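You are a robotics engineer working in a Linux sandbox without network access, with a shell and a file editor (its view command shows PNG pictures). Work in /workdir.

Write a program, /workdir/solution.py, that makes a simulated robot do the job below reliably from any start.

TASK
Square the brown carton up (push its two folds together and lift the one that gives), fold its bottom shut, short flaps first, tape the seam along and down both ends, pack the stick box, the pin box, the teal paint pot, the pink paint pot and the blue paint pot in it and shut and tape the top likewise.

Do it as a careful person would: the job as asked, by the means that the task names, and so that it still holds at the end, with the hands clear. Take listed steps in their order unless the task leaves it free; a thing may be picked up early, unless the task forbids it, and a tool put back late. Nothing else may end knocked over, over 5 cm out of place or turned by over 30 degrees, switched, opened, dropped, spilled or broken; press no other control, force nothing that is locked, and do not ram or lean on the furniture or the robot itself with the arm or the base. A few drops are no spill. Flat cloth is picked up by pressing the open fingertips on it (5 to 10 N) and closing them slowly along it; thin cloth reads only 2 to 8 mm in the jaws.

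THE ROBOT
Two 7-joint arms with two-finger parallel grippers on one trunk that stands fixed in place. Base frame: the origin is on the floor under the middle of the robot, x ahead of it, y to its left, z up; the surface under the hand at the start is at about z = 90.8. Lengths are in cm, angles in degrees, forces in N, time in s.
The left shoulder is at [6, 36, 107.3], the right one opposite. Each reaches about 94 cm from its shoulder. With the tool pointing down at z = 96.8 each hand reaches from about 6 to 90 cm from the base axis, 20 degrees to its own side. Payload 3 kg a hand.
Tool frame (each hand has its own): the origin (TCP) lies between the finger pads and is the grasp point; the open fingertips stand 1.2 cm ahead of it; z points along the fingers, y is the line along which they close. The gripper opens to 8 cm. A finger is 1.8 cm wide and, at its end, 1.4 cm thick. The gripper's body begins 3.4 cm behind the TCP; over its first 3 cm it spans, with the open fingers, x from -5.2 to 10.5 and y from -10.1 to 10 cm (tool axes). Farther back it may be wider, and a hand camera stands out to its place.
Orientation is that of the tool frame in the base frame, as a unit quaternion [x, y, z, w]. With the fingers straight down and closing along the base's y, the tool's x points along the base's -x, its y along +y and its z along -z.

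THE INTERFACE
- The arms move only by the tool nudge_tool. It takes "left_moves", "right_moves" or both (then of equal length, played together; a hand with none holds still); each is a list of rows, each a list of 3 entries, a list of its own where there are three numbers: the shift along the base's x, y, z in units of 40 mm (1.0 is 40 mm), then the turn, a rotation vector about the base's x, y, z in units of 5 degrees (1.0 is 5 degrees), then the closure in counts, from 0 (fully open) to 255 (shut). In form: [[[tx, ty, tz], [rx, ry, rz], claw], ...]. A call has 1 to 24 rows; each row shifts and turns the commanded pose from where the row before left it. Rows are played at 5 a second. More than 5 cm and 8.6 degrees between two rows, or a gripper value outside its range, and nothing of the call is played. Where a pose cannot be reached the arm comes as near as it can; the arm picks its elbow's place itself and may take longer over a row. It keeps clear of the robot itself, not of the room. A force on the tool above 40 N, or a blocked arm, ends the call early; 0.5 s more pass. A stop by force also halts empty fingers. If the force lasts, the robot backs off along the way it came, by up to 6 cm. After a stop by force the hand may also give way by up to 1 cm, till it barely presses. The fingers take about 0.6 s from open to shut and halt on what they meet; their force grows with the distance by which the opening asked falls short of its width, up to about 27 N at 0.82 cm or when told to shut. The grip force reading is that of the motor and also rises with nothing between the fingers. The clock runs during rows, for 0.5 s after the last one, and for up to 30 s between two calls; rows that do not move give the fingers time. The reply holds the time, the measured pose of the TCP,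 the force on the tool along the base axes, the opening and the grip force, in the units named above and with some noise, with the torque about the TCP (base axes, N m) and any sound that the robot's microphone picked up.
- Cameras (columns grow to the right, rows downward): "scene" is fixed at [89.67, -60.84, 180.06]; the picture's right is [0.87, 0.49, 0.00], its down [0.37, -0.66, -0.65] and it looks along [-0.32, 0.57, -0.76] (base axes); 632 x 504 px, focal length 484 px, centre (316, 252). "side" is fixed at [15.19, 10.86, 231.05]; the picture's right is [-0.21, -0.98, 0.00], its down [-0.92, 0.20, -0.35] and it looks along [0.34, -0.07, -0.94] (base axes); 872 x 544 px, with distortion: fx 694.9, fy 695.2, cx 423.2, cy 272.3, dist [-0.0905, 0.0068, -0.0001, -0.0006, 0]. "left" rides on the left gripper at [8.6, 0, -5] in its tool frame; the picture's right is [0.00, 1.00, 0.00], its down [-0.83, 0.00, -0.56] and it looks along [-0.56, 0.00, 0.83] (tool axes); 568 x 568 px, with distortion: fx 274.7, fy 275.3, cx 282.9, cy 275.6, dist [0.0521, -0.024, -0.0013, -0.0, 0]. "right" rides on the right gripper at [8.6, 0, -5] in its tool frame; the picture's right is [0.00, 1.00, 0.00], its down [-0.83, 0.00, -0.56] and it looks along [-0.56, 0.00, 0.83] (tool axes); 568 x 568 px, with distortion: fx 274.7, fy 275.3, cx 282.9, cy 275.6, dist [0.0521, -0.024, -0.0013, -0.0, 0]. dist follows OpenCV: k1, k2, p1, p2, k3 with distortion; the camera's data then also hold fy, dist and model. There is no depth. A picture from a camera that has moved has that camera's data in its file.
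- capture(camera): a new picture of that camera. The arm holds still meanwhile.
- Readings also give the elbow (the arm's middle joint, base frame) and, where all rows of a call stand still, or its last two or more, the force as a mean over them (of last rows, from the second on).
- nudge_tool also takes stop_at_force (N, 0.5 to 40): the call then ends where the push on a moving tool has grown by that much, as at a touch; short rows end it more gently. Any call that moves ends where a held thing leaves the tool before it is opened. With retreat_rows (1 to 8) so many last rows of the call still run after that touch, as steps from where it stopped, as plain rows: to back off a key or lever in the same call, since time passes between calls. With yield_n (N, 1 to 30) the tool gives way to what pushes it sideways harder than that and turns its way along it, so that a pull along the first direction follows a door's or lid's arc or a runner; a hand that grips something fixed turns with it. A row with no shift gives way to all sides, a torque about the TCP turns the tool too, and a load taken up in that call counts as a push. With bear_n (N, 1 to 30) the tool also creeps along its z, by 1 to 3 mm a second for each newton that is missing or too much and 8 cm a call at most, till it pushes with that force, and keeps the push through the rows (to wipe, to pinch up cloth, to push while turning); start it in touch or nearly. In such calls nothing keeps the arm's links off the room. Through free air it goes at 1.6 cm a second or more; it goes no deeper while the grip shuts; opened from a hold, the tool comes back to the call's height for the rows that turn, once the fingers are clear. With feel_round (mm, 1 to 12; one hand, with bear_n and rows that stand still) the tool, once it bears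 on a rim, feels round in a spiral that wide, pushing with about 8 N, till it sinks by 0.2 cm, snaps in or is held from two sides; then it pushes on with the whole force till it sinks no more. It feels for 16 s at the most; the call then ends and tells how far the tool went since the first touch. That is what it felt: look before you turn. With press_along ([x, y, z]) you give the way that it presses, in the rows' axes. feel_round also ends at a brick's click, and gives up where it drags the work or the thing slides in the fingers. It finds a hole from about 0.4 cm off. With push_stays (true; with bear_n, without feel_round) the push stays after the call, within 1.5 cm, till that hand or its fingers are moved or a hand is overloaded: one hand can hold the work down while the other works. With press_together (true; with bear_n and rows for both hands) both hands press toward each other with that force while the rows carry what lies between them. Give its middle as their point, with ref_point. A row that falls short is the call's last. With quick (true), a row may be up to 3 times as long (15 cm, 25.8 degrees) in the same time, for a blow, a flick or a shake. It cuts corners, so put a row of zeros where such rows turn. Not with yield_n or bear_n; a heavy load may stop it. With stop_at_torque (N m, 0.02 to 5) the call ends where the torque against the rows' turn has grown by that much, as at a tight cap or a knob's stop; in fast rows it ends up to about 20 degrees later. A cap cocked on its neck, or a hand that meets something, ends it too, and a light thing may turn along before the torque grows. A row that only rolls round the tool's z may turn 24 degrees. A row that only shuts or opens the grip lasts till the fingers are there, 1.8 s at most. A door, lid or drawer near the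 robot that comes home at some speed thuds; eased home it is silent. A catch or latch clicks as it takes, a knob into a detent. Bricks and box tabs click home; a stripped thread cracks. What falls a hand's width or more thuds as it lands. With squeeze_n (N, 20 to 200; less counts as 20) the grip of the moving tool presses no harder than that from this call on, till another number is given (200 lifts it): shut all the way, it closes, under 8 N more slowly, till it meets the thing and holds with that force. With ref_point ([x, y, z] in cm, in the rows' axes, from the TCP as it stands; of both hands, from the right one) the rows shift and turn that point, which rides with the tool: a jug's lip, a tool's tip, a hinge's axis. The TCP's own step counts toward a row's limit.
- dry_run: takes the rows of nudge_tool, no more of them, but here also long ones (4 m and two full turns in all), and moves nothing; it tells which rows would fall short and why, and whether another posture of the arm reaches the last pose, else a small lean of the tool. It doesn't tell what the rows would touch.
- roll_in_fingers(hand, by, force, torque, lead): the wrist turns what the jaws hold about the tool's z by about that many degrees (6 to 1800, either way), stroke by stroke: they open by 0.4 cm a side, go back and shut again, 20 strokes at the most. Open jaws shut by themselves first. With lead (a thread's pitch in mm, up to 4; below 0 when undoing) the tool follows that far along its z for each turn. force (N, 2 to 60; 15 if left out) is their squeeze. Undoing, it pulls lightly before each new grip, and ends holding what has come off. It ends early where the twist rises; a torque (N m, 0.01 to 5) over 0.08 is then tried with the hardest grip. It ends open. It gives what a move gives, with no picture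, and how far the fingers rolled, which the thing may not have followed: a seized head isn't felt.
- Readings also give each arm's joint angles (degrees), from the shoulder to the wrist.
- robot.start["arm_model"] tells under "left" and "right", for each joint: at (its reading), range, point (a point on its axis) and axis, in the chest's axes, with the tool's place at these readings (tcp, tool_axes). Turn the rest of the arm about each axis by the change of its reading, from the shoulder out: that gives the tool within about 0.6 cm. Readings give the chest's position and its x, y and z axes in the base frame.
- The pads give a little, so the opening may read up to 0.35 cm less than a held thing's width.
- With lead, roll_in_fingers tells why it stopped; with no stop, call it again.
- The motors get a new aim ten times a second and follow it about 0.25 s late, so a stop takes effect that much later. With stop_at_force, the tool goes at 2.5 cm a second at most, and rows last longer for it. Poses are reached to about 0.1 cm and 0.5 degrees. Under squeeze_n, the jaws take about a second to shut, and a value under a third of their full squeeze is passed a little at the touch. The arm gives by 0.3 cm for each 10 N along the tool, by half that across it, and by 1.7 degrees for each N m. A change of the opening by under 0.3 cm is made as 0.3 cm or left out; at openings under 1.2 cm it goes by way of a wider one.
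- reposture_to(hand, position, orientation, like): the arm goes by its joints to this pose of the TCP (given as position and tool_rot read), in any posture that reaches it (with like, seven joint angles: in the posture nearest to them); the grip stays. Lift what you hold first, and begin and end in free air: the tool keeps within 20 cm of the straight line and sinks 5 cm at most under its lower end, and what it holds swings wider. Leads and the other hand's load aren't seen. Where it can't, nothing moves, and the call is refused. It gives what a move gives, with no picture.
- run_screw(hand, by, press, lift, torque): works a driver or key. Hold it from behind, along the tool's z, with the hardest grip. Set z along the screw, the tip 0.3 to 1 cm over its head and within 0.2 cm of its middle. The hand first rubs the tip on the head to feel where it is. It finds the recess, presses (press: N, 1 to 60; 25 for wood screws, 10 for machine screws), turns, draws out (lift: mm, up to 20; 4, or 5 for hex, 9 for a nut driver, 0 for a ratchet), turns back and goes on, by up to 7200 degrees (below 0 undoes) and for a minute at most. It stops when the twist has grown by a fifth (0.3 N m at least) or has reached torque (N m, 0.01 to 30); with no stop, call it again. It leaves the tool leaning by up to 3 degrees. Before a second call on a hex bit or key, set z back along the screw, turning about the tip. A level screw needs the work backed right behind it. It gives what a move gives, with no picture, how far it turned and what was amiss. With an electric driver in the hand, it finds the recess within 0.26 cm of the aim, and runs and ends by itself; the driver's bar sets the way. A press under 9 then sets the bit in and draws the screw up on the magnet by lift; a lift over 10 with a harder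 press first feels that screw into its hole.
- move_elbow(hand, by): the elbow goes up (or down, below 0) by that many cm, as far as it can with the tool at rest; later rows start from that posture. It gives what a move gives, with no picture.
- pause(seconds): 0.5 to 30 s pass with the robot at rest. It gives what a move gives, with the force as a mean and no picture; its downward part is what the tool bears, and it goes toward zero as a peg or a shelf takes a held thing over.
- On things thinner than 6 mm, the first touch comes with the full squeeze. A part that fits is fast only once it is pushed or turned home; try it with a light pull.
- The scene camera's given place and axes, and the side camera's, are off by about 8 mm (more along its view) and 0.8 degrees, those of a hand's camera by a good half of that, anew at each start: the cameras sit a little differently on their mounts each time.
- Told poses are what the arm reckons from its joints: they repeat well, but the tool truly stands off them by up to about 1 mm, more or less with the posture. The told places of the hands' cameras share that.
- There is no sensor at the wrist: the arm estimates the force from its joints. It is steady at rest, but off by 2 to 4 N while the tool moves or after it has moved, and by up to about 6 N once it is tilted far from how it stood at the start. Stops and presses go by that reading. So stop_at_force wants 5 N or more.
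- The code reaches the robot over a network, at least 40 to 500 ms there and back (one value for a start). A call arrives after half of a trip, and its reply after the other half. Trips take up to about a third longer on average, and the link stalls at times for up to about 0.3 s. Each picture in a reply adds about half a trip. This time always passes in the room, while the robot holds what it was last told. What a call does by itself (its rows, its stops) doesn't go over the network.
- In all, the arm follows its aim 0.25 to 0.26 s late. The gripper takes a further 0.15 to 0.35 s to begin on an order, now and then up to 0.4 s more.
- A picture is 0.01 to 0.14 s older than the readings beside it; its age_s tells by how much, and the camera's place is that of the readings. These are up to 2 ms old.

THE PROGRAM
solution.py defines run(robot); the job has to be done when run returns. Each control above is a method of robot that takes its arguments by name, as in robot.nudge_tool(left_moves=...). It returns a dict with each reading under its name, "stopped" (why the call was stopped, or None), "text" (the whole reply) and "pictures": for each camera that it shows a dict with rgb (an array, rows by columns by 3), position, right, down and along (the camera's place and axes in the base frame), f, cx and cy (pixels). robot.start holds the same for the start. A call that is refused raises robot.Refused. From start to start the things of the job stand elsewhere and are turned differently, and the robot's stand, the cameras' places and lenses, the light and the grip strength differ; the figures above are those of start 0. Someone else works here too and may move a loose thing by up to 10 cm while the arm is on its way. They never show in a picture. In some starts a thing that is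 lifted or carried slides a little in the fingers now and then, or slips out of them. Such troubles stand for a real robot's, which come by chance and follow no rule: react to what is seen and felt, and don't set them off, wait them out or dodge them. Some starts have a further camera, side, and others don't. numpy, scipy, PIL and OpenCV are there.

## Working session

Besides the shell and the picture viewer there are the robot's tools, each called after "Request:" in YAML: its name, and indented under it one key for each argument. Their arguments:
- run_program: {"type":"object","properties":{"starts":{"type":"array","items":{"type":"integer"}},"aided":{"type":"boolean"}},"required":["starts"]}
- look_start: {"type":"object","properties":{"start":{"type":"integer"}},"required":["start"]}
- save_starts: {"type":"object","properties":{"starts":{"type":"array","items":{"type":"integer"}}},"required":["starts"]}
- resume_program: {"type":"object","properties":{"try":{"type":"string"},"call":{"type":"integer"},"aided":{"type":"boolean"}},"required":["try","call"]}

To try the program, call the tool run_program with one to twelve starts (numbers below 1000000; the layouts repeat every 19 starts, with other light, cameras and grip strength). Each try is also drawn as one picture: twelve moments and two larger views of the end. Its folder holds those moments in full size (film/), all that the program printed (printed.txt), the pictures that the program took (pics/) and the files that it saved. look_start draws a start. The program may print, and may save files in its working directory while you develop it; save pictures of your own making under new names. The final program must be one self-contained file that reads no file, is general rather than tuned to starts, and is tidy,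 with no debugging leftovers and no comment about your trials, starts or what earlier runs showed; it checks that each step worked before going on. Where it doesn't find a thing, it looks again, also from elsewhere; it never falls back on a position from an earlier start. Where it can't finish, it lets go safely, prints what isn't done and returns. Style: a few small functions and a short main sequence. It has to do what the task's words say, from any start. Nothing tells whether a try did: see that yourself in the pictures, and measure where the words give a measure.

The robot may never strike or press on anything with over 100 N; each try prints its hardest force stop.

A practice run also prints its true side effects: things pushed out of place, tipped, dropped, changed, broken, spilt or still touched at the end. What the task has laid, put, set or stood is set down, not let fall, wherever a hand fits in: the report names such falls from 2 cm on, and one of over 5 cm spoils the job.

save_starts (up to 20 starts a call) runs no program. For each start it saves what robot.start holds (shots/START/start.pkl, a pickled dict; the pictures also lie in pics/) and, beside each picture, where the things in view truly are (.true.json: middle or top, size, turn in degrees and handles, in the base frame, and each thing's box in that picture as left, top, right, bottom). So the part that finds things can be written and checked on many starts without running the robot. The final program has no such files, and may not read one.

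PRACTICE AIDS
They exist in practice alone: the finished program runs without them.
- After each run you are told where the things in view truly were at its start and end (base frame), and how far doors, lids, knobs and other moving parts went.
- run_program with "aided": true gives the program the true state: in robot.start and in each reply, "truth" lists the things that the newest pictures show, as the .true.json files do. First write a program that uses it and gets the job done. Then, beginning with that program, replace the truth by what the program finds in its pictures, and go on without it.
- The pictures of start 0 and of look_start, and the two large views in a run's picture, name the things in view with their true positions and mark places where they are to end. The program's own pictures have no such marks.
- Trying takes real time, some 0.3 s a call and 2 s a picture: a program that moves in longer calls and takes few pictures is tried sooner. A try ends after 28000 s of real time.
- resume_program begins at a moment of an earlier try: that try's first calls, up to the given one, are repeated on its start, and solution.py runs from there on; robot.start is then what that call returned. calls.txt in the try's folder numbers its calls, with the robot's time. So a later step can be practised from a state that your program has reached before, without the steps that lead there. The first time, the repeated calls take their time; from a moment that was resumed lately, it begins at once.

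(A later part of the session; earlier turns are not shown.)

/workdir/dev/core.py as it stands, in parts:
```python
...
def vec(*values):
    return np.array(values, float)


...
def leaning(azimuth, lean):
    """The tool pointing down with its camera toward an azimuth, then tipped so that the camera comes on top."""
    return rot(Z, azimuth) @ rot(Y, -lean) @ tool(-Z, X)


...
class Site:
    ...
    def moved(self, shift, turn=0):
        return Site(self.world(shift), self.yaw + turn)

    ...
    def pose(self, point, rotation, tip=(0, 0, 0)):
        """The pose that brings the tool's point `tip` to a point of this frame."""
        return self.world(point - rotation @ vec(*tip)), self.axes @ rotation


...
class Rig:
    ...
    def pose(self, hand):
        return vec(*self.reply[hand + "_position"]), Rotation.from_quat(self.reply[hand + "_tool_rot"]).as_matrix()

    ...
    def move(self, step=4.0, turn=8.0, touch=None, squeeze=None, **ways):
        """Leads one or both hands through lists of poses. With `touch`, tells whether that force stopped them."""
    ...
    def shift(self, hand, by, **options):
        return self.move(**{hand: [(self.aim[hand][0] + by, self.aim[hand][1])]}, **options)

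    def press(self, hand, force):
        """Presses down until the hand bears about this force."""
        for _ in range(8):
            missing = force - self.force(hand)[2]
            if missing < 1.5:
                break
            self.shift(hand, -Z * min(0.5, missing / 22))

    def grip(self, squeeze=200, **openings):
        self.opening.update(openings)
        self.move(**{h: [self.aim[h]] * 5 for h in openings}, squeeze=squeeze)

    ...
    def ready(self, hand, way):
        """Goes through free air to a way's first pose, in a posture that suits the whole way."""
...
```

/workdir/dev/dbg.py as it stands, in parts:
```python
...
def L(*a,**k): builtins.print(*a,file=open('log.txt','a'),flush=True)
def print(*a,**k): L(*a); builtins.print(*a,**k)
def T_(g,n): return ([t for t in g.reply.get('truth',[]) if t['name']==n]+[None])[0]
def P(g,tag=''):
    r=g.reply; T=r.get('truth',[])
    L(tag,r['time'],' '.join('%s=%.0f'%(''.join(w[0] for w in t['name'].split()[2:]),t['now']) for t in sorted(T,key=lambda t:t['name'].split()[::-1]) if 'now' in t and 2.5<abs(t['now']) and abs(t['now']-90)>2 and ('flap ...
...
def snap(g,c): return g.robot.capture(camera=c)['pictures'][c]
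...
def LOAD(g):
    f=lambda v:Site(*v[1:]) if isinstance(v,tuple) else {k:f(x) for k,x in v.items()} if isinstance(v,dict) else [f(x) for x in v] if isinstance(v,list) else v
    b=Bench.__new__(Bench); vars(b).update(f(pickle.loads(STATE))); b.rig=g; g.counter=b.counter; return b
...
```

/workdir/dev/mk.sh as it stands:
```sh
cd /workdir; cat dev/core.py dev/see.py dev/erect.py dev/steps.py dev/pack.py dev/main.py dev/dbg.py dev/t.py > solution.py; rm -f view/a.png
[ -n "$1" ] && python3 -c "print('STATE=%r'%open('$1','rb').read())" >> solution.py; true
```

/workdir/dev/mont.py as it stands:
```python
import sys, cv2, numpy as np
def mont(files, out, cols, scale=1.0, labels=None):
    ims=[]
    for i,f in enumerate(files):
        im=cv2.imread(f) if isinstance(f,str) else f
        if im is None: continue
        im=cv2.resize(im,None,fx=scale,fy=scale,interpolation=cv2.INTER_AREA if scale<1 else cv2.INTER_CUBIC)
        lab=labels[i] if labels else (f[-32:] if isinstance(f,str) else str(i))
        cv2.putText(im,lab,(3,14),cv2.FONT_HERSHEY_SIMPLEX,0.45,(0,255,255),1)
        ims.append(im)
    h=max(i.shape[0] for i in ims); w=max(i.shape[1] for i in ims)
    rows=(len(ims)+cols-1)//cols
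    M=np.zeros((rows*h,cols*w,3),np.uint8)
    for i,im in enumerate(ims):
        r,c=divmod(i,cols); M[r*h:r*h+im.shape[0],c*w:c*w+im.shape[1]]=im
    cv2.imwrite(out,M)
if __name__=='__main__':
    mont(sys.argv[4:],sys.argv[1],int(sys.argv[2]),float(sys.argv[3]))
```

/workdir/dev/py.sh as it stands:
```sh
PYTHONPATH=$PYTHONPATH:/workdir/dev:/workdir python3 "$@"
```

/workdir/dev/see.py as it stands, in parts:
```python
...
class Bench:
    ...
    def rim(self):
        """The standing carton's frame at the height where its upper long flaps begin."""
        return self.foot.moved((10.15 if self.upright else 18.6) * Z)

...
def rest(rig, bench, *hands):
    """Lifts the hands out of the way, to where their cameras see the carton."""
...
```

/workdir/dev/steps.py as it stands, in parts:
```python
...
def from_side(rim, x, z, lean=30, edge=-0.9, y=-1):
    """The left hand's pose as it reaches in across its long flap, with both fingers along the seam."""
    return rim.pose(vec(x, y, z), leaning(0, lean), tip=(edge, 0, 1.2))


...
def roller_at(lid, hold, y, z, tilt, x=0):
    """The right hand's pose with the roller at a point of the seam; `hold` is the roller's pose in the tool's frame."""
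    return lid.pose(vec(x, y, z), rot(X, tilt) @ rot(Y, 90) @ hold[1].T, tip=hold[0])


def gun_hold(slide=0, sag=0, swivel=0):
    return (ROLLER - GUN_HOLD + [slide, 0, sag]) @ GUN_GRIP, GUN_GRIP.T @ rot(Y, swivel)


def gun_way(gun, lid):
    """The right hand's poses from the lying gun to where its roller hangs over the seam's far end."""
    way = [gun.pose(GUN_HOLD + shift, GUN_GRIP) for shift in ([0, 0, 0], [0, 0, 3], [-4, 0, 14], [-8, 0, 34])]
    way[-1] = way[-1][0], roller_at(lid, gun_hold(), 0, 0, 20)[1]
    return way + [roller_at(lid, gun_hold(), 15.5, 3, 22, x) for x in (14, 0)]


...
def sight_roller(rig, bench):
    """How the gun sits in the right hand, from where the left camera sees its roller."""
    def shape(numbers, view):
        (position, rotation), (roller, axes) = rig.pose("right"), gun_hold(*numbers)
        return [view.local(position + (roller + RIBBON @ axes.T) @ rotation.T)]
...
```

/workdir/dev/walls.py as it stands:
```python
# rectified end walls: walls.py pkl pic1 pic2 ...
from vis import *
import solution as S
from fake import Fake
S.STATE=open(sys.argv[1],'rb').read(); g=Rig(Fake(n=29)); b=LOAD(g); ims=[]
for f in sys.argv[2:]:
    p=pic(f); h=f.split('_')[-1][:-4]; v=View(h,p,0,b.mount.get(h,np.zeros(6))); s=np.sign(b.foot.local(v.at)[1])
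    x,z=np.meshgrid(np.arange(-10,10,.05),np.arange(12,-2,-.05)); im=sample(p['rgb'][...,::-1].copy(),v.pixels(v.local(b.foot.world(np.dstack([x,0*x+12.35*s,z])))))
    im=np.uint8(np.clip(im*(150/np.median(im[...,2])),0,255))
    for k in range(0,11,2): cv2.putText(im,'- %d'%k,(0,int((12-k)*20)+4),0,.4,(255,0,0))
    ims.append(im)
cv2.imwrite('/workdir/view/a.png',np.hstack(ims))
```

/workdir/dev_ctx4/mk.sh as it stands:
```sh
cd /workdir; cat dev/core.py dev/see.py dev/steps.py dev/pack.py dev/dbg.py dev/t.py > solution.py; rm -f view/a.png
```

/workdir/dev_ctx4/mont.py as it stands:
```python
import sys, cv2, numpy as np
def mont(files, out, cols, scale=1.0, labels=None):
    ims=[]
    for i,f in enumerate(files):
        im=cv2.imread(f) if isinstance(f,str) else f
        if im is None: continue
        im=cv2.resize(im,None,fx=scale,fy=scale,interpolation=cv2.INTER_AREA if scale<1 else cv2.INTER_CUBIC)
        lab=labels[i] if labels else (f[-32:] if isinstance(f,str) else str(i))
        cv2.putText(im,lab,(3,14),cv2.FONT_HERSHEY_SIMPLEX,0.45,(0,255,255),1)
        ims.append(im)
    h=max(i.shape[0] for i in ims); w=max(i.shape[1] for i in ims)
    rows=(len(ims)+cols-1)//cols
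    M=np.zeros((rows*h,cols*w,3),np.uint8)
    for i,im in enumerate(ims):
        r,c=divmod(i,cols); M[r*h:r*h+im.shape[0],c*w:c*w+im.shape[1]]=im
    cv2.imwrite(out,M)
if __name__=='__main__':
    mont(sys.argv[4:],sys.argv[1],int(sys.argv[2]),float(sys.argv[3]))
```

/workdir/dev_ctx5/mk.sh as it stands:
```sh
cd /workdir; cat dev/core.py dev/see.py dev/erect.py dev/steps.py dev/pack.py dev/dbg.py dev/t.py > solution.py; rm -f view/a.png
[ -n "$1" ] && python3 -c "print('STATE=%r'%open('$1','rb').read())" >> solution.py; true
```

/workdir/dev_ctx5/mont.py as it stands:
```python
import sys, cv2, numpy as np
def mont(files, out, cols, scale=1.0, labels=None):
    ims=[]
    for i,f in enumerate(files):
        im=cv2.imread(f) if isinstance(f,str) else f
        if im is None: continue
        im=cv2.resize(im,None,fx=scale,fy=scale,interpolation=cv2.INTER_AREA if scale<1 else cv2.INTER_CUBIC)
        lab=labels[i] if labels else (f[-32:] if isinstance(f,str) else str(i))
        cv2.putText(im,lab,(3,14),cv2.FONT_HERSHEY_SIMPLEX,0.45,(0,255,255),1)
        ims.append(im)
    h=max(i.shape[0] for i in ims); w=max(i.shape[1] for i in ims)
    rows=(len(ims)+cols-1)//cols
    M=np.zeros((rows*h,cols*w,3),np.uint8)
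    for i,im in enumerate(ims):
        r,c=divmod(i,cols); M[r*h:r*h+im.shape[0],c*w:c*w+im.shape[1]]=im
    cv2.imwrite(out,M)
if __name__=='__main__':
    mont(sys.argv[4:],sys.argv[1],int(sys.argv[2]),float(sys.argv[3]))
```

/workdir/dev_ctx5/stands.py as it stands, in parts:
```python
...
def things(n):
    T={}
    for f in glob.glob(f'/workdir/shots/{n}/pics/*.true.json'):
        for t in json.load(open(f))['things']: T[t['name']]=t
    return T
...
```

View /workdir/runs/061_start30/film.png

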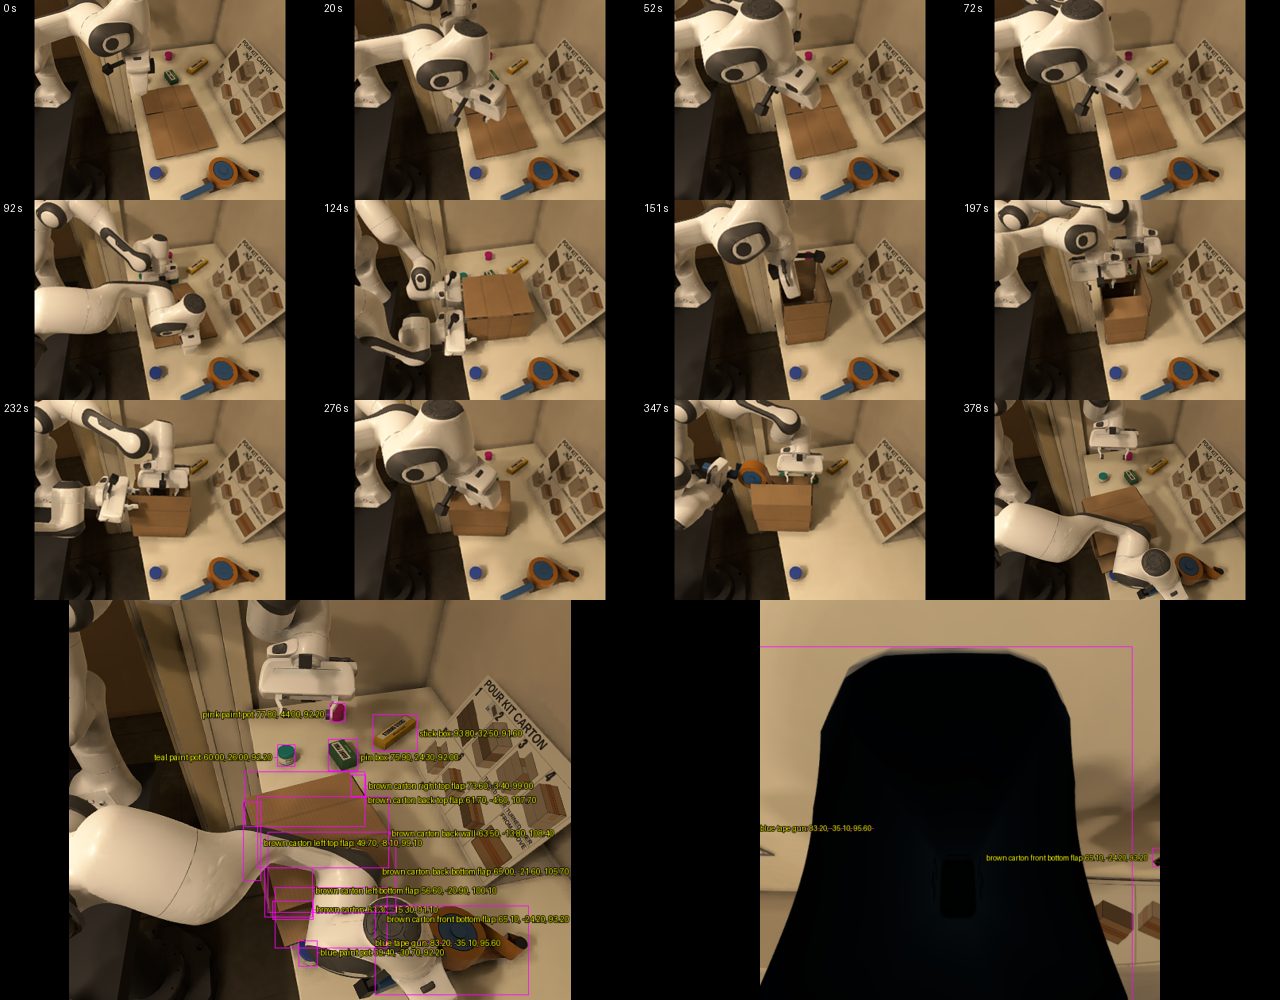

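```bash
cd /workdir; grep -n -E "^1(3[5-9]|4[0-9]) " runs/061_start30/calls.txt | cut -d: -f2 | tr '\n' ';'; cat > dev/t.py <<'E'
def main(g):
    b=LOAD(g); lid=b.rim().moved(0.35*Z,-180); g.aim['right']=gun_way(b.things['tape gun'],lid)[-1]
    hold=sight_roller(g,b); L(g.reply['right_gripper_force'])
    def roll(*s,step=.4):
        g.move(right=[roller_at(lid,hold,*s)],step=step,turn=2); r=g.reply; t=T_(g,'blue tape gun')
        L(s,r['right_contact_force'],r['right_torque'],r['left_contact_force'],r['right_gripper_width'],r['right_gripper_force'],(g.pose('right')[0]-g.aim['right'][0]).round(2),r.get('heard'))
    roll(15.5,-7.5,5,step=1.5)
    for y in (14,13.5,13,12.5,12,11.5,11,10.5,10,9.5): roll(y,-7.5,5)
    for y,z in ((9.5,-6.5),(10,-5.5),(10.5,-4.5),(11,-3.5),(11.5,-2.5),(12,-1.5)): roll(y,z,5)
    roll(16,-1,5); snap(g,'scene')
E
sh dev/mk.sh runs/061_start30/fold_shut0.pkl; sh dev/py.sh dev/walls.py runs/061_start9/tape_seam1.pkl runs/061_start9/pics/574_scene.png; python3 - <<'E'
import cv2
a=cv2.imread('/workdir/view/a.png'); ims=[cv2.resize(a,None,fx=480/a.shape[0],fy=480/a.shape[0])]
for f,(x,y,s) in {'574_scene':(230,210,170),'572_left':(150,100,260),'573_right':(200,90,260)}.items():
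    im=cv2.imread(f'/workdir/runs/061_start9/pics/{f}.png')[y:y+s,x:x+s]; ims.append(cv2.convertScaleAbs(cv2.resize(im,(480,480),interpolation=cv2.INTER_CUBIC),alpha=1.6))
cv2.imwrite('/workdir/view/a.png',cv2.resize(cv2.hconcat(ims),None,fx=.75,fy=.75))
E
```

```text
135 297.6 s nudge_tool;136 300.0 s nudge_tool;137 300.1 s capture;138 302.6 s nudge_tool;139 305.0 s nudge_tool;140 309.6 s nudge_tool;141 312.1 s nudge_tool;142 312.9 s nudge_tool;143 313.7 s nudge_tool;144 314.5 s nudge_tool;145 315.3 s nudge_tool;146 316.1 s nudge_tool;147 316.9 s nudge_tool;148 317.7 s nudge_tool;149 318.5 s nudge_tool;
```

View /workdir/view/a.png

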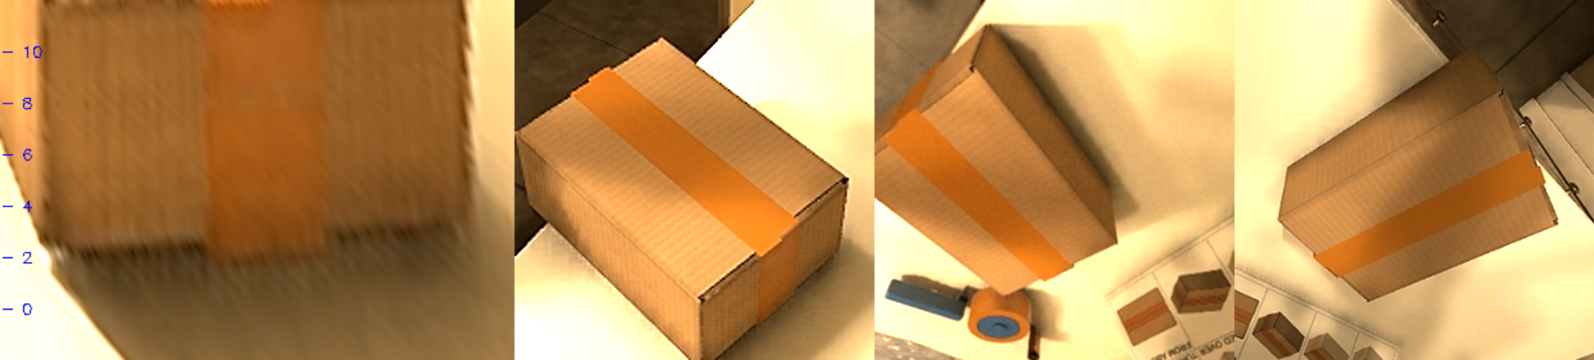

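Request:
resume_program:
  try: "061_start30"
  call: 136
  aided: true

```text
start 30: the program ran to its end; ended at 323 s after 20 calls; force stops 0; side effects: kit carton back bottom is still touched; kit carton front bottom is still touched; kit gun is still touched; picture: runs/062_start30/film.png
truly, at the start (base frame, cm): brown carton middle [71.9, 5.8, 90.4], turned -86.0 degrees; stick box middle [93.8, 32.5, 91.6], turned 37.0 degrees; brown carton inside top [67.5, 5.5, 99.1], turned -86.0 degrees; pin box middle [75.9, 24.3, 92.0], turned 107.0 degrees; teal paint pot middle [60.0, 23.8, 92.2], turned 29.0 degrees; pink paint pot middle [77.8, 44.0, 92.2], turned -175.0 degrees; blue paint pot middle [59.4, -30.3, 92.2], turned -74.0 degrees; brown carton back bottom flap middle [63.9, -11.9, 91.4], turned to 0.0 degrees (shut 90.0, open 0.0); brown carton right bottom flap middle [64.5, -15.3, 90.7], turned to -0.0 degrees (shut 90.0, open 0.0); brown carton back wall middle [73.2, -11.1, 91.4], turned to 178.0 degrees (shut 90.0, open 0.0); brown carton right wall middle [73.5, -14.7, 90.7], turned to 2.0 degrees (shut 90.0, open 0.0); brown carton front bottom flap middle [62.6, 5.1, 90.4], turned to 0.0 degrees (shut 90.0, open 0.0); brown carton left bottom flap middle [62.7, 8.6, 91.1], turned to 0.0 degrees (shut 90.0, open 0.0); brown carton left wall middle [71.7, 9.3, 91.1], turned to 2.0 degrees (shut 90.0, open 0.0); brown carton back top flap middle [82.6, -10.4, 91.4], turned to 0.0 degrees (shut 90.0, open 0.0); brown carton right top flap middle [82.4, -14.0, 90.7], turned to -0.0 degrees (shut 90.0, open 0.0)
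truly, at the end (base frame, cm): brown carton middle [63.5, -12.4, 103.9], turned -10.0 degrees; stick box middle [93.8, 32.5, 91.6], turned 37.0 degrees; brown carton inside top [65.0, -3.9, 108.4], turned -10.0 degrees; pin box middle [75.9, 24.3, 92.0], turned 107.0 degrees; teal paint pot middle [60.0, 26.0, 92.2], turned 32.0 degrees; pink paint pot middle [77.8, 44.0, 92.2], turned -175.0 degrees; blue paint pot middle [59.4, -30.3, 92.2], turned -74.0 degrees; brown carton front bottom flap middle [64.3, -8.1, 108.9], turned to 90.3 degrees (shut 90.0, open 0.0); brown carton back bottom flap middle [66.5, 0.3, 108.9], turned to 90.3 degrees (shut 90.0, open 0.0); brown carton left bottom flap middle [57.6, -2.7, 108.6], turned to 90.0 degrees (shut 90.0, open 0.0); blue tape gun middle [84.8, -7.0, 122.0], turned -36.0 degrees; brown carton right bottom flap middle [73.1, -5.1, 108.6], turned to 90.0 degrees (shut 90.0, open 0.0); brown carton back wall middle [67.2, 4.6, 103.9], turned to 92.3 degrees (shut 90.0, open 0.0); brown carton left wall middle [53.4, -1.7, 103.9], turned to 87.7 degrees (shut 90.0, open 0.0); brown carton right wall middle [77.4, -6.1, 103.9], turned to 87.7 degrees (shut 90.0, open 0.0); brown carton front top flap middle [63.5, -12.2, 94.5], turned to 2.8 degrees (shut 90.0, open 0.0)
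truly, parts that move: brown carton back bottom flap turns from 90 (shut) to 0 (open) degrees: 0 at the start, -0.4 to 90.3 on the way, 90.3 at the end; brown carton right bottom flap turns from 90 (shut) to 0 (open) degrees: -0 at the start, -0.1 to 128.5 on the way, 90 at the end; brown carton back wall turns from 90 (shut) to 0 (open) degrees: 178 at the start, 85.6 to 178 on the way, 92.3 at the end; brown carton right wall turns from 90 (shut) to 0 (open) degrees: 2 at the start, 2 to 94.4 on the way, 87.7 at the end; brown carton front bottom flap turns from 90 (shut) to 0 (open) degrees: 0 at the start, -0.1 to 90.3 on the way, 90.3 at the end; brown carton left bottom flap turns from 90 (shut) to 0 (open) degrees: 0 at the start, -0.5 to 130.1 on the way, 90 at the end; brown carton left wall turns from 90 (shut) to 0 (open) degrees: 2 at the start, 2 to 94.4 on the way, 87.7 at the end; brown carton back top flap turns from 90 (shut) to 0 (open) degrees: 0 at the start, 0 to 3.2 on the way, 0.3 at the end
```

```bash
cd /workdir; cat runs/062_*/log.txt | cut -c1-200
```

```text
roller [0.08 0.22 1.32] 0.67 300.0 ftf=3 rw=88 (63.6, -12.4, 103.9, -10.0, 90) [0.1, -1.0, 16.9] [-1.9, -1.2, -5.9] 7.88 2.2 
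      gun [0.16 0.04 2.89]
31.3
(15.5, -7.5, 5) [-1.1, -0.8, -4.8] [-0.16, 0.14, -0.05] [0.5, -0.6, 16.7] 2.2 31.3 [-0.09 -0.08  0.09] None
(14, -7.5, 5) [-0.6, 0.1, -5.0] [0.08, 0.08, -0.09] [0.9, -0.8, 16.2] 2.2 31.1 [-0.13 -0.13  0.11] None
(13.5, -7.5, 5) [0.6, 0.3, -5.0] [0.04, -0.01, -0.01] [0.3, -0.3, 16.8] 2.2 31.2 [-0.11 -0.12  0.07] None
(13, -7.5, 5) [3.5, 0.0, -5.9] [-0.08, -0.71, -0.01] [0.0, -0.2, 16.7] 2.2 31.1 [-0.   -0.24  0.18] None
(12.5, -7.5, 5) [4.4, -0.5, -5.8] [-0.27, -0.88, -0.01] [-0.4, -0.4, 16.7] 2.23 30.7 [ 0.03 -0.24  0.14] None
(12, -7.5, 5) [4.4, -0.2, -5.9] [-0.27, -0.92, -0.08] [-0.3, -0.2, 16.9] 2.27 30.9 [ 0.05 -0.25  0.14] None
(11.5, -7.5, 5) [4.4, -0.4, -5.6] [-0.26, -0.92, -0.01] [-0.1, -0.5, 16.7] 2.3 31.0 [ 0.01 -0.22  0.15] None
(11, -7.5, 5) [7.5, 0.0, -5.9] [-0.06, -1.1, -0.32] [-0.8, -0.3, 16.9] 2.34 31.2 [ 0.14 -0.25  0.18] None
(10.5, -7.5, 5) [8.2, -0.4, -6.1] [0.04, -1.2, -0.45] [-2.2, 0.3, 16.6] 2.41 31.4 [ 0.19 -0.3   0.19] None
(10, -7.5, 5) [9.1, -1.1, -3.6] [0.01, -1.29, -0.4] [-2.3, 0.2, 16.8] 2.48 30.9 [ 0.21 -0.32  0.23] None
(9.5, -7.5, 5) [9.6, -0.5, -3.3] [-0.14, -1.15, -0.25] [-2.7, 0.1, 16.8] 2.56 31.0 [ 0.18 -0.33  0.25] None
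(9.5, -6.5, 5) [7.5, -0.7, -5.7] [-0.16, -1.05, -0.3] [-3.3, 0.1, 17.0] 2.59 30.8 [ 0.07 -0.3   0.09] None
(10, -5.5, 5) [2.9, -0.6, -6.1] [-0.19, -0.4, -0.19] [-2.8, -0.2, 16.8] 2.56 30.9 [-0.14 -0.14  0.08] None
(10.5, -4.5, 5) [2.0, -0.2, -5.5] [-0.11, -0.47, -0.22] [-3.1, -0.2, 17.0] 2.48 31.1 [-0.16 -0.11  0.03] None
(11, -3.5, 5) [1.2, -0.3, -6.1] [-0.17, -0.28, -0.19] [-2.7, -0.2, 16.8] 2.41 30.7 [-0.17 -0.1   0.02] rip
(11.5, -2.5, 5) [1.0, 0.0, -6.2] [-0.03, -0.3, -0.09] [-2.6, -0.1, 16.9] 2.38 31.1 [-0.25 -0.09  0.05] None
(12, -1.5, 5) [0.7, -0.4, -6.2] [-0.21, -0.23, -0.09] [-2.6, -0.2, 16.8] 2.3 31.2 [-0.21 -0.06 -0.04] None
(16, -1, 5) [-0.9, 1.1, -5.1] [-0.14, 0.01, -0.03] [-2.2, -0.7, 16.6] 2.2 31.5 [-0.24 -0.13  0.03] None
```

```bash
cd /workdir; ls runs/062_start30/pics; python3 - <<'E'
import cv2,glob
a=cv2.imread(glob.glob('/workdir/runs/062_start30/pics/*scene.png')[-1]); print(a.shape)
f=cv2.imread('/workdir/runs/062_start30/film.png')
cv2.imwrite('/workdir/view/a.png',cv2.convertScaleAbs(cv2.resize(a[80:380,200:500],None,fx=2,fy=2,interpolation=cv2.INTER_CUBIC),alpha=1.4))
E
```

```text
169_left.json
169_left.png
189_scene.json
189_scene.png
(504, 632, 3)
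```

View /workdir/view/a.png

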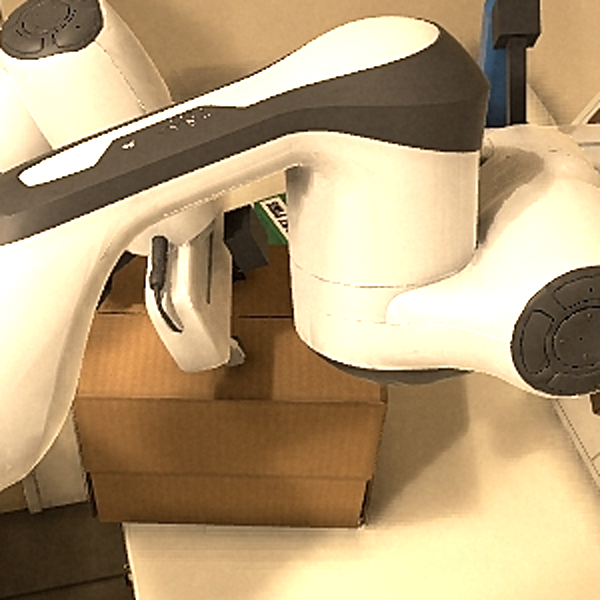

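```bash
cd /workdir; cat > dev/t.py <<'E'
def main(g):
    b=LOAD(g); lid=b.rim().moved(0.35*Z,-180); g.aim['right']=gun_way(b.things['tape gun'],lid)[-1]
    hold=sight_roller(g,b)
    def roll(*s,step=.4):
        g.heard=''; g.move(right=[roller_at(lid,hold,*s)],step=step,turn=2); r=g.reply
        L(s,r['right_contact_force'],r['right_gripper_width'],r['right_gripper_force'],g.heard)
    for x,sq in ((5.6,20),(-5.6,25),(0,200)):
        g.grip(squeeze=sq,right=0)
        roll(15.5,-7.5,8,x,step=1.5); roll(11.9,-7.5,8,x); roll(11.9,-4,12,x); roll(11.9,-1,16,x)
        if x: roll(17,0,16,x,step=1); roll(17,8,22,x,step=1)
    roll(11.9,-.3,20); roll(12.7,0,22); roll(12.7,1.7,22); roll(10.8,1.7,22); roll(10.8,.6,22); roll(6,.5,8)
    g.shift("left", vec(-2, 3, 4), step=1)
    g.move(left=[from_side(lid, -12, 7, 58), from_side(lid, -6.5, 1.5, 58)])
    g.move(left=[from_side(lid, -6.5, -0.3, 58)], step=0.3); g.press("left", 16)
    for s in (3,.5,17),(0, 0.5, 25),(-4,.4,36), (-8, 0.3, 47), (-12.3, 0.1, 60),(-13.8, 0.3, 63), (-14.6, 0, 65), (-14.3, -1, 65), (-13, -1.2, 65): roll(*s)
    for z in range(-2,-9,-1): roll(-13,z,65)
    for t in (55,50,45,40,35,30): roll(-13.2,-8,t)
    roll(-17,-7,37,step=1.5); roll(-21,3,20,10,step=1.5); roll(-15,12,20,25,step=1.5); P(g)
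    rest(g,b,'left')
    for at,az in (([76,6,118],-25),([48,4,120],180)):
        g.ready('left',[(vec(*at),leaning(az,0))]); snap(g,'left')
E
sh dev/mk.sh runs/061_start30/fold_shut0.pkl
```

```text
(no output)
```

Request:
resume_program:
  try: "061_start30"
  call: 136
  aided: true

```text
start 30: the program ran to its end; ended at 420 s after 57 calls; force stops 0; side effects: kit gun is still touched; picture: runs/063_start30/film.png
truly, at the start (base frame, cm): brown carton middle [71.9, 5.8, 90.4], turned -86.0 degrees; stick box middle [93.8, 32.5, 91.6], turned 37.0 degrees; brown carton inside top [67.5, 5.5, 99.1], turned -86.0 degrees; pin box middle [75.9, 24.3, 92.0], turned 107.0 degrees; teal paint pot middle [60.0, 23.8, 92.2], turned 29.0 degrees; pink paint pot middle [77.8, 44.0, 92.2], turned -175.0 degrees; blue paint pot middle [59.4, -30.3, 92.2], turned -74.0 degrees; brown carton back bottom flap middle [63.9, -11.9, 91.4], turned to 0.0 degrees (shut 90.0, open 0.0); brown carton right bottom flap middle [64.5, -15.3, 90.7], turned to -0.0 degrees (shut 90.0, open 0.0); brown carton back wall middle [73.2, -11.1, 91.4], turned to 178.0 degrees (shut 90.0, open 0.0); brown carton right wall middle [73.5, -14.7, 90.7], turned to 2.0 degrees (shut 90.0, open 0.0); brown carton front bottom flap middle [62.6, 5.1, 90.4], turned to 0.0 degrees (shut 90.0, open 0.0); brown carton left bottom flap middle [62.7, 8.6, 91.1], turned to 0.0 degrees (shut 90.0, open 0.0); brown carton left wall middle [71.7, 9.3, 91.1], turned to 2.0 degrees (shut 90.0, open 0.0); brown carton back top flap middle [82.6, -10.4, 91.4], turned to 0.0 degrees (shut 90.0, open 0.0); brown carton right top flap middle [82.4, -14.0, 90.7], turned to -0.0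 degrees (shut 90.0, open 0.0)
truly, at the end (base frame, cm): brown carton middle [65.8, -12.7, 103.9], turned -8.0 degrees; stick box middle [93.8, 32.5, 91.6], turned 37.0 degrees; brown carton inside top [67.0, -4.1, 108.4], turned -8.0 degrees; pin box middle [75.9, 24.3, 92.0], turned 107.0 degrees; teal paint pot middle [60.0, 26.0, 92.2], turned 32.0 degrees; pink paint pot middle [77.8, 44.0, 92.2], turned -175.0 degrees; blue paint pot middle [59.4, -30.3, 92.2], turned -74.0 degrees; blue tape gun middle [46.2, -25.7, 135.8], turned -12.0 degrees; brown carton back bottom flap middle [68.2, 0.2, 108.9], turned to 90.3 degrees (shut 90.0, open 0.0); brown carton left bottom flap middle [59.5, -3.2, 108.6], turned to 90.0 degrees (shut 90.0, open 0.0); brown carton left wall middle [55.2, -2.4, 103.9], turned to 87.8 degrees (shut 90.0, open 0.0); brown carton front bottom flap middle [66.4, -8.4, 108.9], turned to 90.2 degrees (shut 90.0, open 0.0); brown carton right bottom flap middle [75.1, -5.0, 108.6], turned to 90.0 degrees (shut 90.0, open 0.0); brown carton right wall middle [79.3, -5.8, 103.9], turned to 87.8 degrees (shut 90.0, open 0.0); brown carton left top flap middle [55.2, -2.4, 94.9], turned to 0.0 degrees (shut 90.0, open 0.0); brown carton front top flap middle [65.8, -12.6, 94.5], turned to 0.2 degrees (shut 90.0, open 0.0)
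truly, parts that move: brown carton back bottom flap turns from 90 (shut) to 0 (open) degrees: 0 at the start, 0 to 90.3 on the way, 90.3 at the end; brown carton right bottom flap turns from 90 (shut) to 0 (open) degrees: -0 at the start, -0 to 90 on the way, 90 at the end; brown carton back wall turns from 90 (shut) to 0 (open) degrees: 178 at the start, 178 to 178 on the way, 178 at the end; brown carton right wall turns from 90 (shut) to 0 (open) degrees: 2 at the start, 2 to 87.8 on the way, 87.8 at the end; brown carton front bottom flap turns from 90 (shut) to 0 (open) degrees: 0 at the start, 0 to 90.3 on the way, 90.2 at the end; brown carton left bottom flap turns from 90 (shut) to 0 (open) degrees: 0 at the start, 0 to 90 on the way, 90 at the end; brown carton left wall turns from 90 (shut) to 0 (open) degrees: 2 at the start, 2 to 87.8 on the way, 87.8 at the end; brown carton back top flap turns from 90 (shut) to 0 (open) degrees: 0 at the start, 0 to 0 on the way, 0 at the end
FAILED 419.0 the left hand can't reach [ 76.   6. 118.] [('ready', 254)]
```

```bash
cd /workdir; cat runs/063_*/log.txt | cut -c1-200; python3 dev/mont.py view/a.png 2 1 $(ls runs/063_*/pics/*left.png | tail -2)
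```

```text
roller [ 0.07  0.12 -1.67] 0.69 300.0 ftf=3 rw=88 (63.6, -12.4, 103.9, -10.0, 90) [0.2, -0.9, 16.9] [-1.9, -1.2, -5.9] 7.88 2.2 
      gun [0.16 0.04 2.89]
(15.5, -7.5, 8, 5.6) [-1.1, 0.6, -5.0] 2.2 18.8 
(11.9, -7.5, 8, 5.6) [3.9, 0.0, -6.8] 2.27 20.3 
(11.9, -4, 12, 5.6) [3.3, -1.7, -6.0] 2.27 21.0 
(11.9, -1, 16, 5.6) [1.3, -1.7, -6.3] 2.27 21.0 
(17, 0, 16, 5.6) [-1.8, 0.9, -5.4] 2.2 18.6 
(17, 8, 22, 5.6) [-0.8, -0.7, -4.5] 2.2 19.0 
(15.5, -7.5, 8, -5.6) [-1.1, -0.1, -5.2] 2.2 25.2 
(11.9, -7.5, 8, -5.6) [7.0, -0.1, -6.2] 2.27 26.2 
(11.9, -4, 12, -5.6) [3.9, -1.3, -5.4] 2.27 27.4 
(11.9, -1, 16, -5.6) [3.7, -0.1, -5.8] 2.27 27.1 
(17, 0, 16, -5.6) [-1.0, 0.2, -4.2] 2.2 25.1 
(17, 8, 22, -5.6) [-1.9, 0.1, -6.2] 2.2 24.9 
(15.5, -7.5, 8, 0) [-1.4, 0.3, -4.5] 2.2 30.9 
(11.9, -7.5, 8, 0) [4.4, -0.9, -3.7] 2.23 30.8 
(11.9, -4, 12, 0) [2.6, -0.8, -5.9] 2.23 31.2 rip
(11.9, -1, 16, 0) [1.7, -0.9, -5.6] 2.23 31.1 rip
(11.9, -0.3, 20) [1.7, -1.4, -5.8] 2.23 31.1 
(12.7, 0, 22) [-0.4, -1.0, -5.2] 2.23 30.8 
(12.7, 1.7, 22) [-1.6, -0.1, -5.9] 2.2 31.3 
(10.8, 1.7, 22) [-0.5, -0.2, -5.9] 2.2 30.6 
(10.8, 0.6, 22) [-2.2, 0.3, 11.0] 2.2 31.0 rip
(6, 0.5, 8) [2.0, -0.4, 12.6] 2.23 30.8 rip
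(3, 0.5, 17) [0.9, -0.3, 11.6] 2.23 30.5 rip
(0, 0.5, 25) [0.6, 0.2, 7.3] 2.23 31.0 rip
(-4, 0.4, 36) [0.2, 0.0, 2.4] 2.23 31.4 rip, rip
(-8, 0.3, 47) [-0.2, -0.3, 2.0] 2.23 31.0 rip, rip
(-12.3, 0.1, 60) [-1.2, -0.7, 1.4] 2.27 31.3 rip, rip, rip
(-13.8, 0.3, 63) [-3.9, -0.3, 0.2] 2.27 30.4 
(-14.6, 0, 65) [-2.1, -0.3, -4.9] 2.2 31.0 
(-14.3, -1, 65) [-1.8, -0.4, -4.4] 2.2 30.6 
(-13, -1.2, 65) [-8.3, 1.2, -4.3] 2.3 30.6 rip
(-13, -2, 65) [-7.4, 1.2, -4.2] 2.3 30.4 
(-13, -3, 65) [-7.2, 0.9, -4.2] 2.3 31.3 rip
(-13, -4, 65) [-6.0, 1.0, -4.3] 2.3 31.4 
(-13, -5, 65) [-6.2, 1.4, -4.6] 2.3 30.6 
(-13, -6, 65) [-5.4, 1.3, -4.8] 2.3 30.6 
(-13, -7, 65) [-5.8, 1.0, -4.7] 2.3 30.6 
(-13, -8, 65) [-6.1, 0.2, -4.7] 2.3 31.0 
(-13.2, -8, 55) [-2.3, -0.3, -5.3] 2.3 31.6 
(-13.2, -8, 50) [-3.6, -0.6, -5.2] 2.3 31.0 
(-13.2, -8, 45) [-15.1, 0.7, -0.3] 2.3 31.2 
(-13.2, -8, 40) [-16.1, 1.3, 2.6] 2.3 31.2 
(-13.2, -8, 35) [-14.1, 1.0, 3.6] 2.3 31.0 
(-13.2, -8, 30) [-19.0, 1.7, 7.9] 2.3 30.9 
(-17, -7, 37) [-0.1, 0.6, -5.5] 2.23 30.8 
(-21, 3, 20, 10) [-0.2, -0.4, -5.0] 2.23 31.7 snap
(-15, 12, 20, 25) [-2.1, -0.5, -5.1] 2.23 30.8 
 414.1 rw=88 (65.9, -11.9, 103.9, -8.0, 90) [-0.1, 0.5, 21.8] [-2.1, -0.5, -5.1] 7.99 2.23 
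FAILED 419.0 the left hand can't reach [ 76.   6. 118.] [('ready', 254)]
 419.0 rw=88 (65.8, -12.7, 103.9, -8.0, 90) [1.2, -0.3, -0.4] [-1.3, -1.1, -5.3] 7.99 2.23 
 l p [59.04, 13.97, 128.21] aim [ 59.    14.   128.24] T [0.31, 0.03, -0.01] q [13, -3, 7, 94, 5, 77, -24]
 r p [42.88, -25.01, 140.37] aim [ 42.67 -25.16 140.1 ] T [-0.04, 0.13, -0.01] q [7, -43, -12, 131, 66, 76, 74]
```

View /workdir/view/a.png

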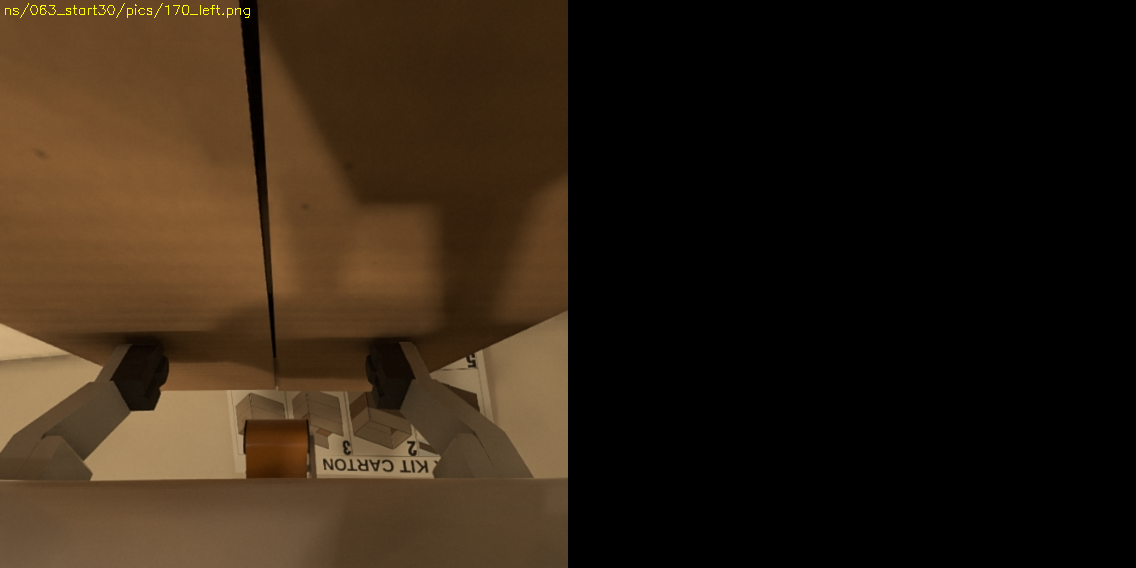

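```bash
cd /workdir; grep -n -i -B4 -A1 "snap" runs/037_*/printed.txt | cut -c1-210 | tail -12; cat > dev/t.py <<'E'
def main(g):
    b=LOAD(g); lid=b.rim().moved(0.35*Z,-180); g.aim['right']=gun_way(b.things['tape gun'],lid)[-1]
    hold=gun_hold(.1,.1,0)
    def roll(*s,step=.4):
        g.heard=''; g.move(right=[roller_at(lid,hold,*s)],step=step,turn=2); r=g.reply
        if g.heard: L(np.round(s,1),r['right_contact_force'],r['right_gripper_width'],g.heard)
    g.grip(squeeze=20,right=0)
    roll(15.5,-7.5,8,step=1.5)
    for z in np.arange(-7.5,0,.5): roll(11.9,z,20+1.6*z)
    g.grip(right=0); L('top')
    roll(12.7,0,22); roll(12.7,1.7,22); roll(10.8,1.7,22); roll(10.8,.9,22)
    for y in np.arange(10.5,5.9,-.5): roll(y,.8,8+(y-6)*3)
    g.shift("left", vec(-2, 3, 4), step=1)
    g.move(left=[from_side(lid, -12, 7, 58), from_side(lid, -6.5, 1.5, 58)])
    g.move(left=[from_side(lid, -6.5, -0.3, 58)], step=0.3); g.press("left", 16)
    for y in np.arange(5.5,-12.1,-.7): roll(y,np.interp(y,(-12,6),(.2,.8)),8+(6-y)*2.9)
    for s in (-13.8, 0.3, 63), (-14.6, 0, 63), (-14.3, -1, 63): roll(*s)
    for z in np.arange(-1,-7.1,-.5): roll(-13,z,63)
    L('blade')
    for z in (-7,-6,-5,-4):
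        for t in (50,45,40,50): roll(-13.5,z,t)
    for y in range(-14,-26,-1): roll(y,-4,50)
    roll(-21,3,20,10,step=1.5); roll(-15,12,20,25,step=1.5); P(g)
    rest(g,b,'left')
    for at,az in (([74,10,116],10),([48,4,120],180)):
        g.ready('left',[(vec(*at),leaning(az,0))]); snap(g,'left')
E
sh dev/mk.sh runs/061_start30/fold_shut0.pkl
```

```text
32-edge 243.2 bbf=90 fbf=90 lbf=90 rbf=90 rw=88 (67.4, -11.7, 105.6, -11.0, 90) [0.2, 0.2, 5.1] [1.2, -1.7, -5.5] 8.0 2.23  l[0.07, -0.04, 0.2] r[0.2, -0.02, -0.22]
33-      gun [ 0.08 -0.04 -0.32]
34-down 246.8 bbf=90 fbf=90 lbf=90 rbf=90 rw=88 (67.5, -11.8, 105.6, -11.0, 90) [1.0, 0.1, 4.8] [-0.8, -2.4, -5.8] 8.0 2.23  l[0.06, -0.04, 0.2] r[0.21, 0.02, -0.17]
35-      gun [ 0.09 -0.09 -0.39]
36:42 248.5 bbf=90 fbf=90 lbf=90 rbf=90 rw=88 (67.8, -11.9, 105.6, -10.0, 90) [1.0, 0.0, 4.0] [-1.4, -1.3, -5.6] 8.0 2.23 snap l[0.06, -0.04, 0.2] r[0.22, 0.04, -0.13]
37-      gun [ 0.02 -0.07 -0.34]
```

Request:
resume_program:
  try: "061_start30"
  call: 136

```text
start 30: the program ran to its end; ended at 463 s after 113 calls; force stops 0; side effects: kit gun is still touched; picture: runs/064_start30/film.png
truly, at the start (base frame, cm): brown carton middle [71.9, 5.8, 90.4], turned -86.0 degrees; stick box middle [93.8, 32.5, 91.6], turned 37.0 degrees; brown carton inside top [67.5, 5.5, 99.1], turned -86.0 degrees; pin box middle [75.9, 24.3, 92.0], turned 107.0 degrees; teal paint pot middle [60.0, 23.8, 92.2], turned 29.0 degrees; pink paint pot middle [77.8, 44.0, 92.2], turned -175.0 degrees; blue paint pot middle [59.4, -30.3, 92.2], turned -74.0 degrees; brown carton back bottom flap middle [63.9, -11.9, 91.4], turned to 0.0 degrees (shut 90.0, open 0.0); brown carton right bottom flap middle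 [64.5, -15.3, 90.7], turned to -0.0 degrees (shut 90.0, open 0.0); brown carton back wall middle [73.2, -11.1, 91.4], turned to 178.0 degrees (shut 90.0, open 0.0); brown carton right wall middle [73.5, -14.7, 90.7], turned to 2.0 degrees (shut 90.0, open 0.0); brown carton front bottom flap middle [62.6, 5.1, 90.4], turned to 0.0 degrees (shut 90.0, open 0.0); brown carton left bottom flap middle [62.7, 8.6, 91.1], turned to 0.0 degrees (shut 90.0, open 0.0); brown carton left wall middle [71.7, 9.3, 91.1], turned to 2.0 degrees (shut 90.0, open 0.0); brown carton back top flap middle [82.6, -10.4, 91.4], turned to 0.0 degrees (shut 90.0, open 0.0); brown carton right top flap middle [82.4, -14.0, 90.7], turned to -0.0 degrees (shut 90.0, open 0.0)
truly, at the end (base frame, cm): brown carton middle [63.6, -12.2, 103.9], turned -10.0 degrees; stick box middle [93.8, 32.5, 91.6], turned 37.0 degrees; brown carton inside top [65.2, -3.7, 108.4], turned -10.0 degrees; pin box middle [75.9, 24.3, 92.0], turned 107.0 degrees; teal paint pot middle [60.0, 26.0, 92.2], turned 32.0 degrees; pink paint pot middle [77.8, 44.0, 92.2], turned -175.0 degrees; blue paint pot middle [59.4, -30.3, 92.2], turned -74.0 degrees; blue tape gun middle [46.2, -25.4, 135.7], turned -15.0 degrees; brown carton left bottom flap middle [57.7, -2.5, 108.6], turned to 90.0 degrees (shut 90.0, open 0.0); brown carton left wall middle [53.5, -1.6, 103.9], turned to 87.7 degrees (shut 90.0, open 0.0); brown carton back bottom flap middle [66.6, 0.5, 108.9], turned to 90.3 degrees (shut 90.0, open 0.0); brown carton front bottom flap middle [64.4, -8.0, 109.0], turned to 90.1 degrees (shut 90.0, open 0.0); brown carton back wall middle [67.3, 4.7, 103.9], turned to 92.3 degrees (shut 90.0, open 0.0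); brown carton left top flap middle [53.5, -1.6, 94.9], turned to 0.0 degrees (shut 90.0, open 0.0); brown carton right bottom flap middle [73.2, -5.0, 108.6], turned to 90.0 degrees (shut 90.0, open 0.0); brown carton back top flap middle [67.3, 4.6, 94.5], turned to 1.3 degrees (shut 90.0, open 0.0)
truly, parts that move: brown carton back bottom flap turns from 90 (shut) to 0 (open) degrees: 0 at the start, 0 to 90.3 on the way, 90.3 at the end; brown carton right bottom flap turns from 90 (shut) to 0 (open) degrees: -0 at the start, -0 to 90 on the way, 90 at the end; brown carton back wall turns from 90 (shut) to 0 (open) degrees: 178 at the start, 92.3 to 178 on the way, 92.3 at the end; brown carton right wall turns from 90 (shut) to 0 (open) degrees: 2 at the start, 2 to 87.8 on the way, 87.7 at the end; brown carton front bottom flap turns from 90 (shut) to 0 (open) degrees: 0 at the start, 0 to 90.3 on the way, 90.1 at the end; brown carton left bottom flap turns from 90 (shut) to 0 (open) degrees: 0 at the start, 0 to 90 on the way, 90 at the end; brown carton left wall turns from 90 (shut) to 0 (open) degrees: 2 at the start, 2 to 87.8 on the way, 87.7 at the end; brown carton back top flap turns from 90 (shut) to 0 (open) degrees: 0 at the start, 0 to 1.3 on the way, 1.3 at the end
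```

```bash
cd /workdir; cat runs/064_*/log.txt | cut -c1-200; python3 dev/mont.py view/a.png 2 .8 $(ls runs/064_*/pics/*left.png | tail -2)
```

```text
[11.9 -2.5 16. ] [3.1, 0.4, -6.5] 2.3 rip
[11.9 -1.5 17.6] [2.7, 0.5, -5.5] 2.3 rip
top
[10.8  0.9 22. ] [-1.8, 1.2, 4.3] 2.2 rip
[ 9.   0.8 17. ] [-0.4, 0.6, 5.8] 2.2 rip
[ 7.   0.8 11. ] [0.1, 0.8, 7.2] 2.2 rip
[ 4.8  0.8 11.5] [-0.3, -0.7, 5.8] 2.2 rip
[ 2.7  0.7 17.6] [0.0, 0.0, 6.3] 2.2 rip
[ 0.6  0.6 23.7] [0.7, -0.6, 6.2] 2.2 rip
[-1.5  0.6 29.8] [-0.3, -1.1, 3.7] 2.2 rip
[-3.6  0.5 35.8] [0.3, 0.0, 3.6] 2.2 rip
[-5.7  0.4 41.9] [-0.1, 0.1, 3.4] 2.2 rip
[-7.8  0.3 48. ] [0.3, -0.1, 2.0] 2.2 rip
[-9.9  0.3 54.1] [0.5, -0.2, 1.9] 2.23 rip
[-12.    0.2  60.2] [-1.7, -0.3, 0.7] 2.23 rip
[-13.  -1.  63.] [-7.6, 1.1, -4.7] 2.27 rip
[-13.  -3.  63.] [-6.8, 0.6, -4.3] 2.27 rip
blade
[-22  -4  50] [-0.2, -1.2, -5.3] 2.27 snap
 449.2  [-0.5, -0.6, 22.0] [0.1, 0.3, -5.7] 7.99 2.2 
```

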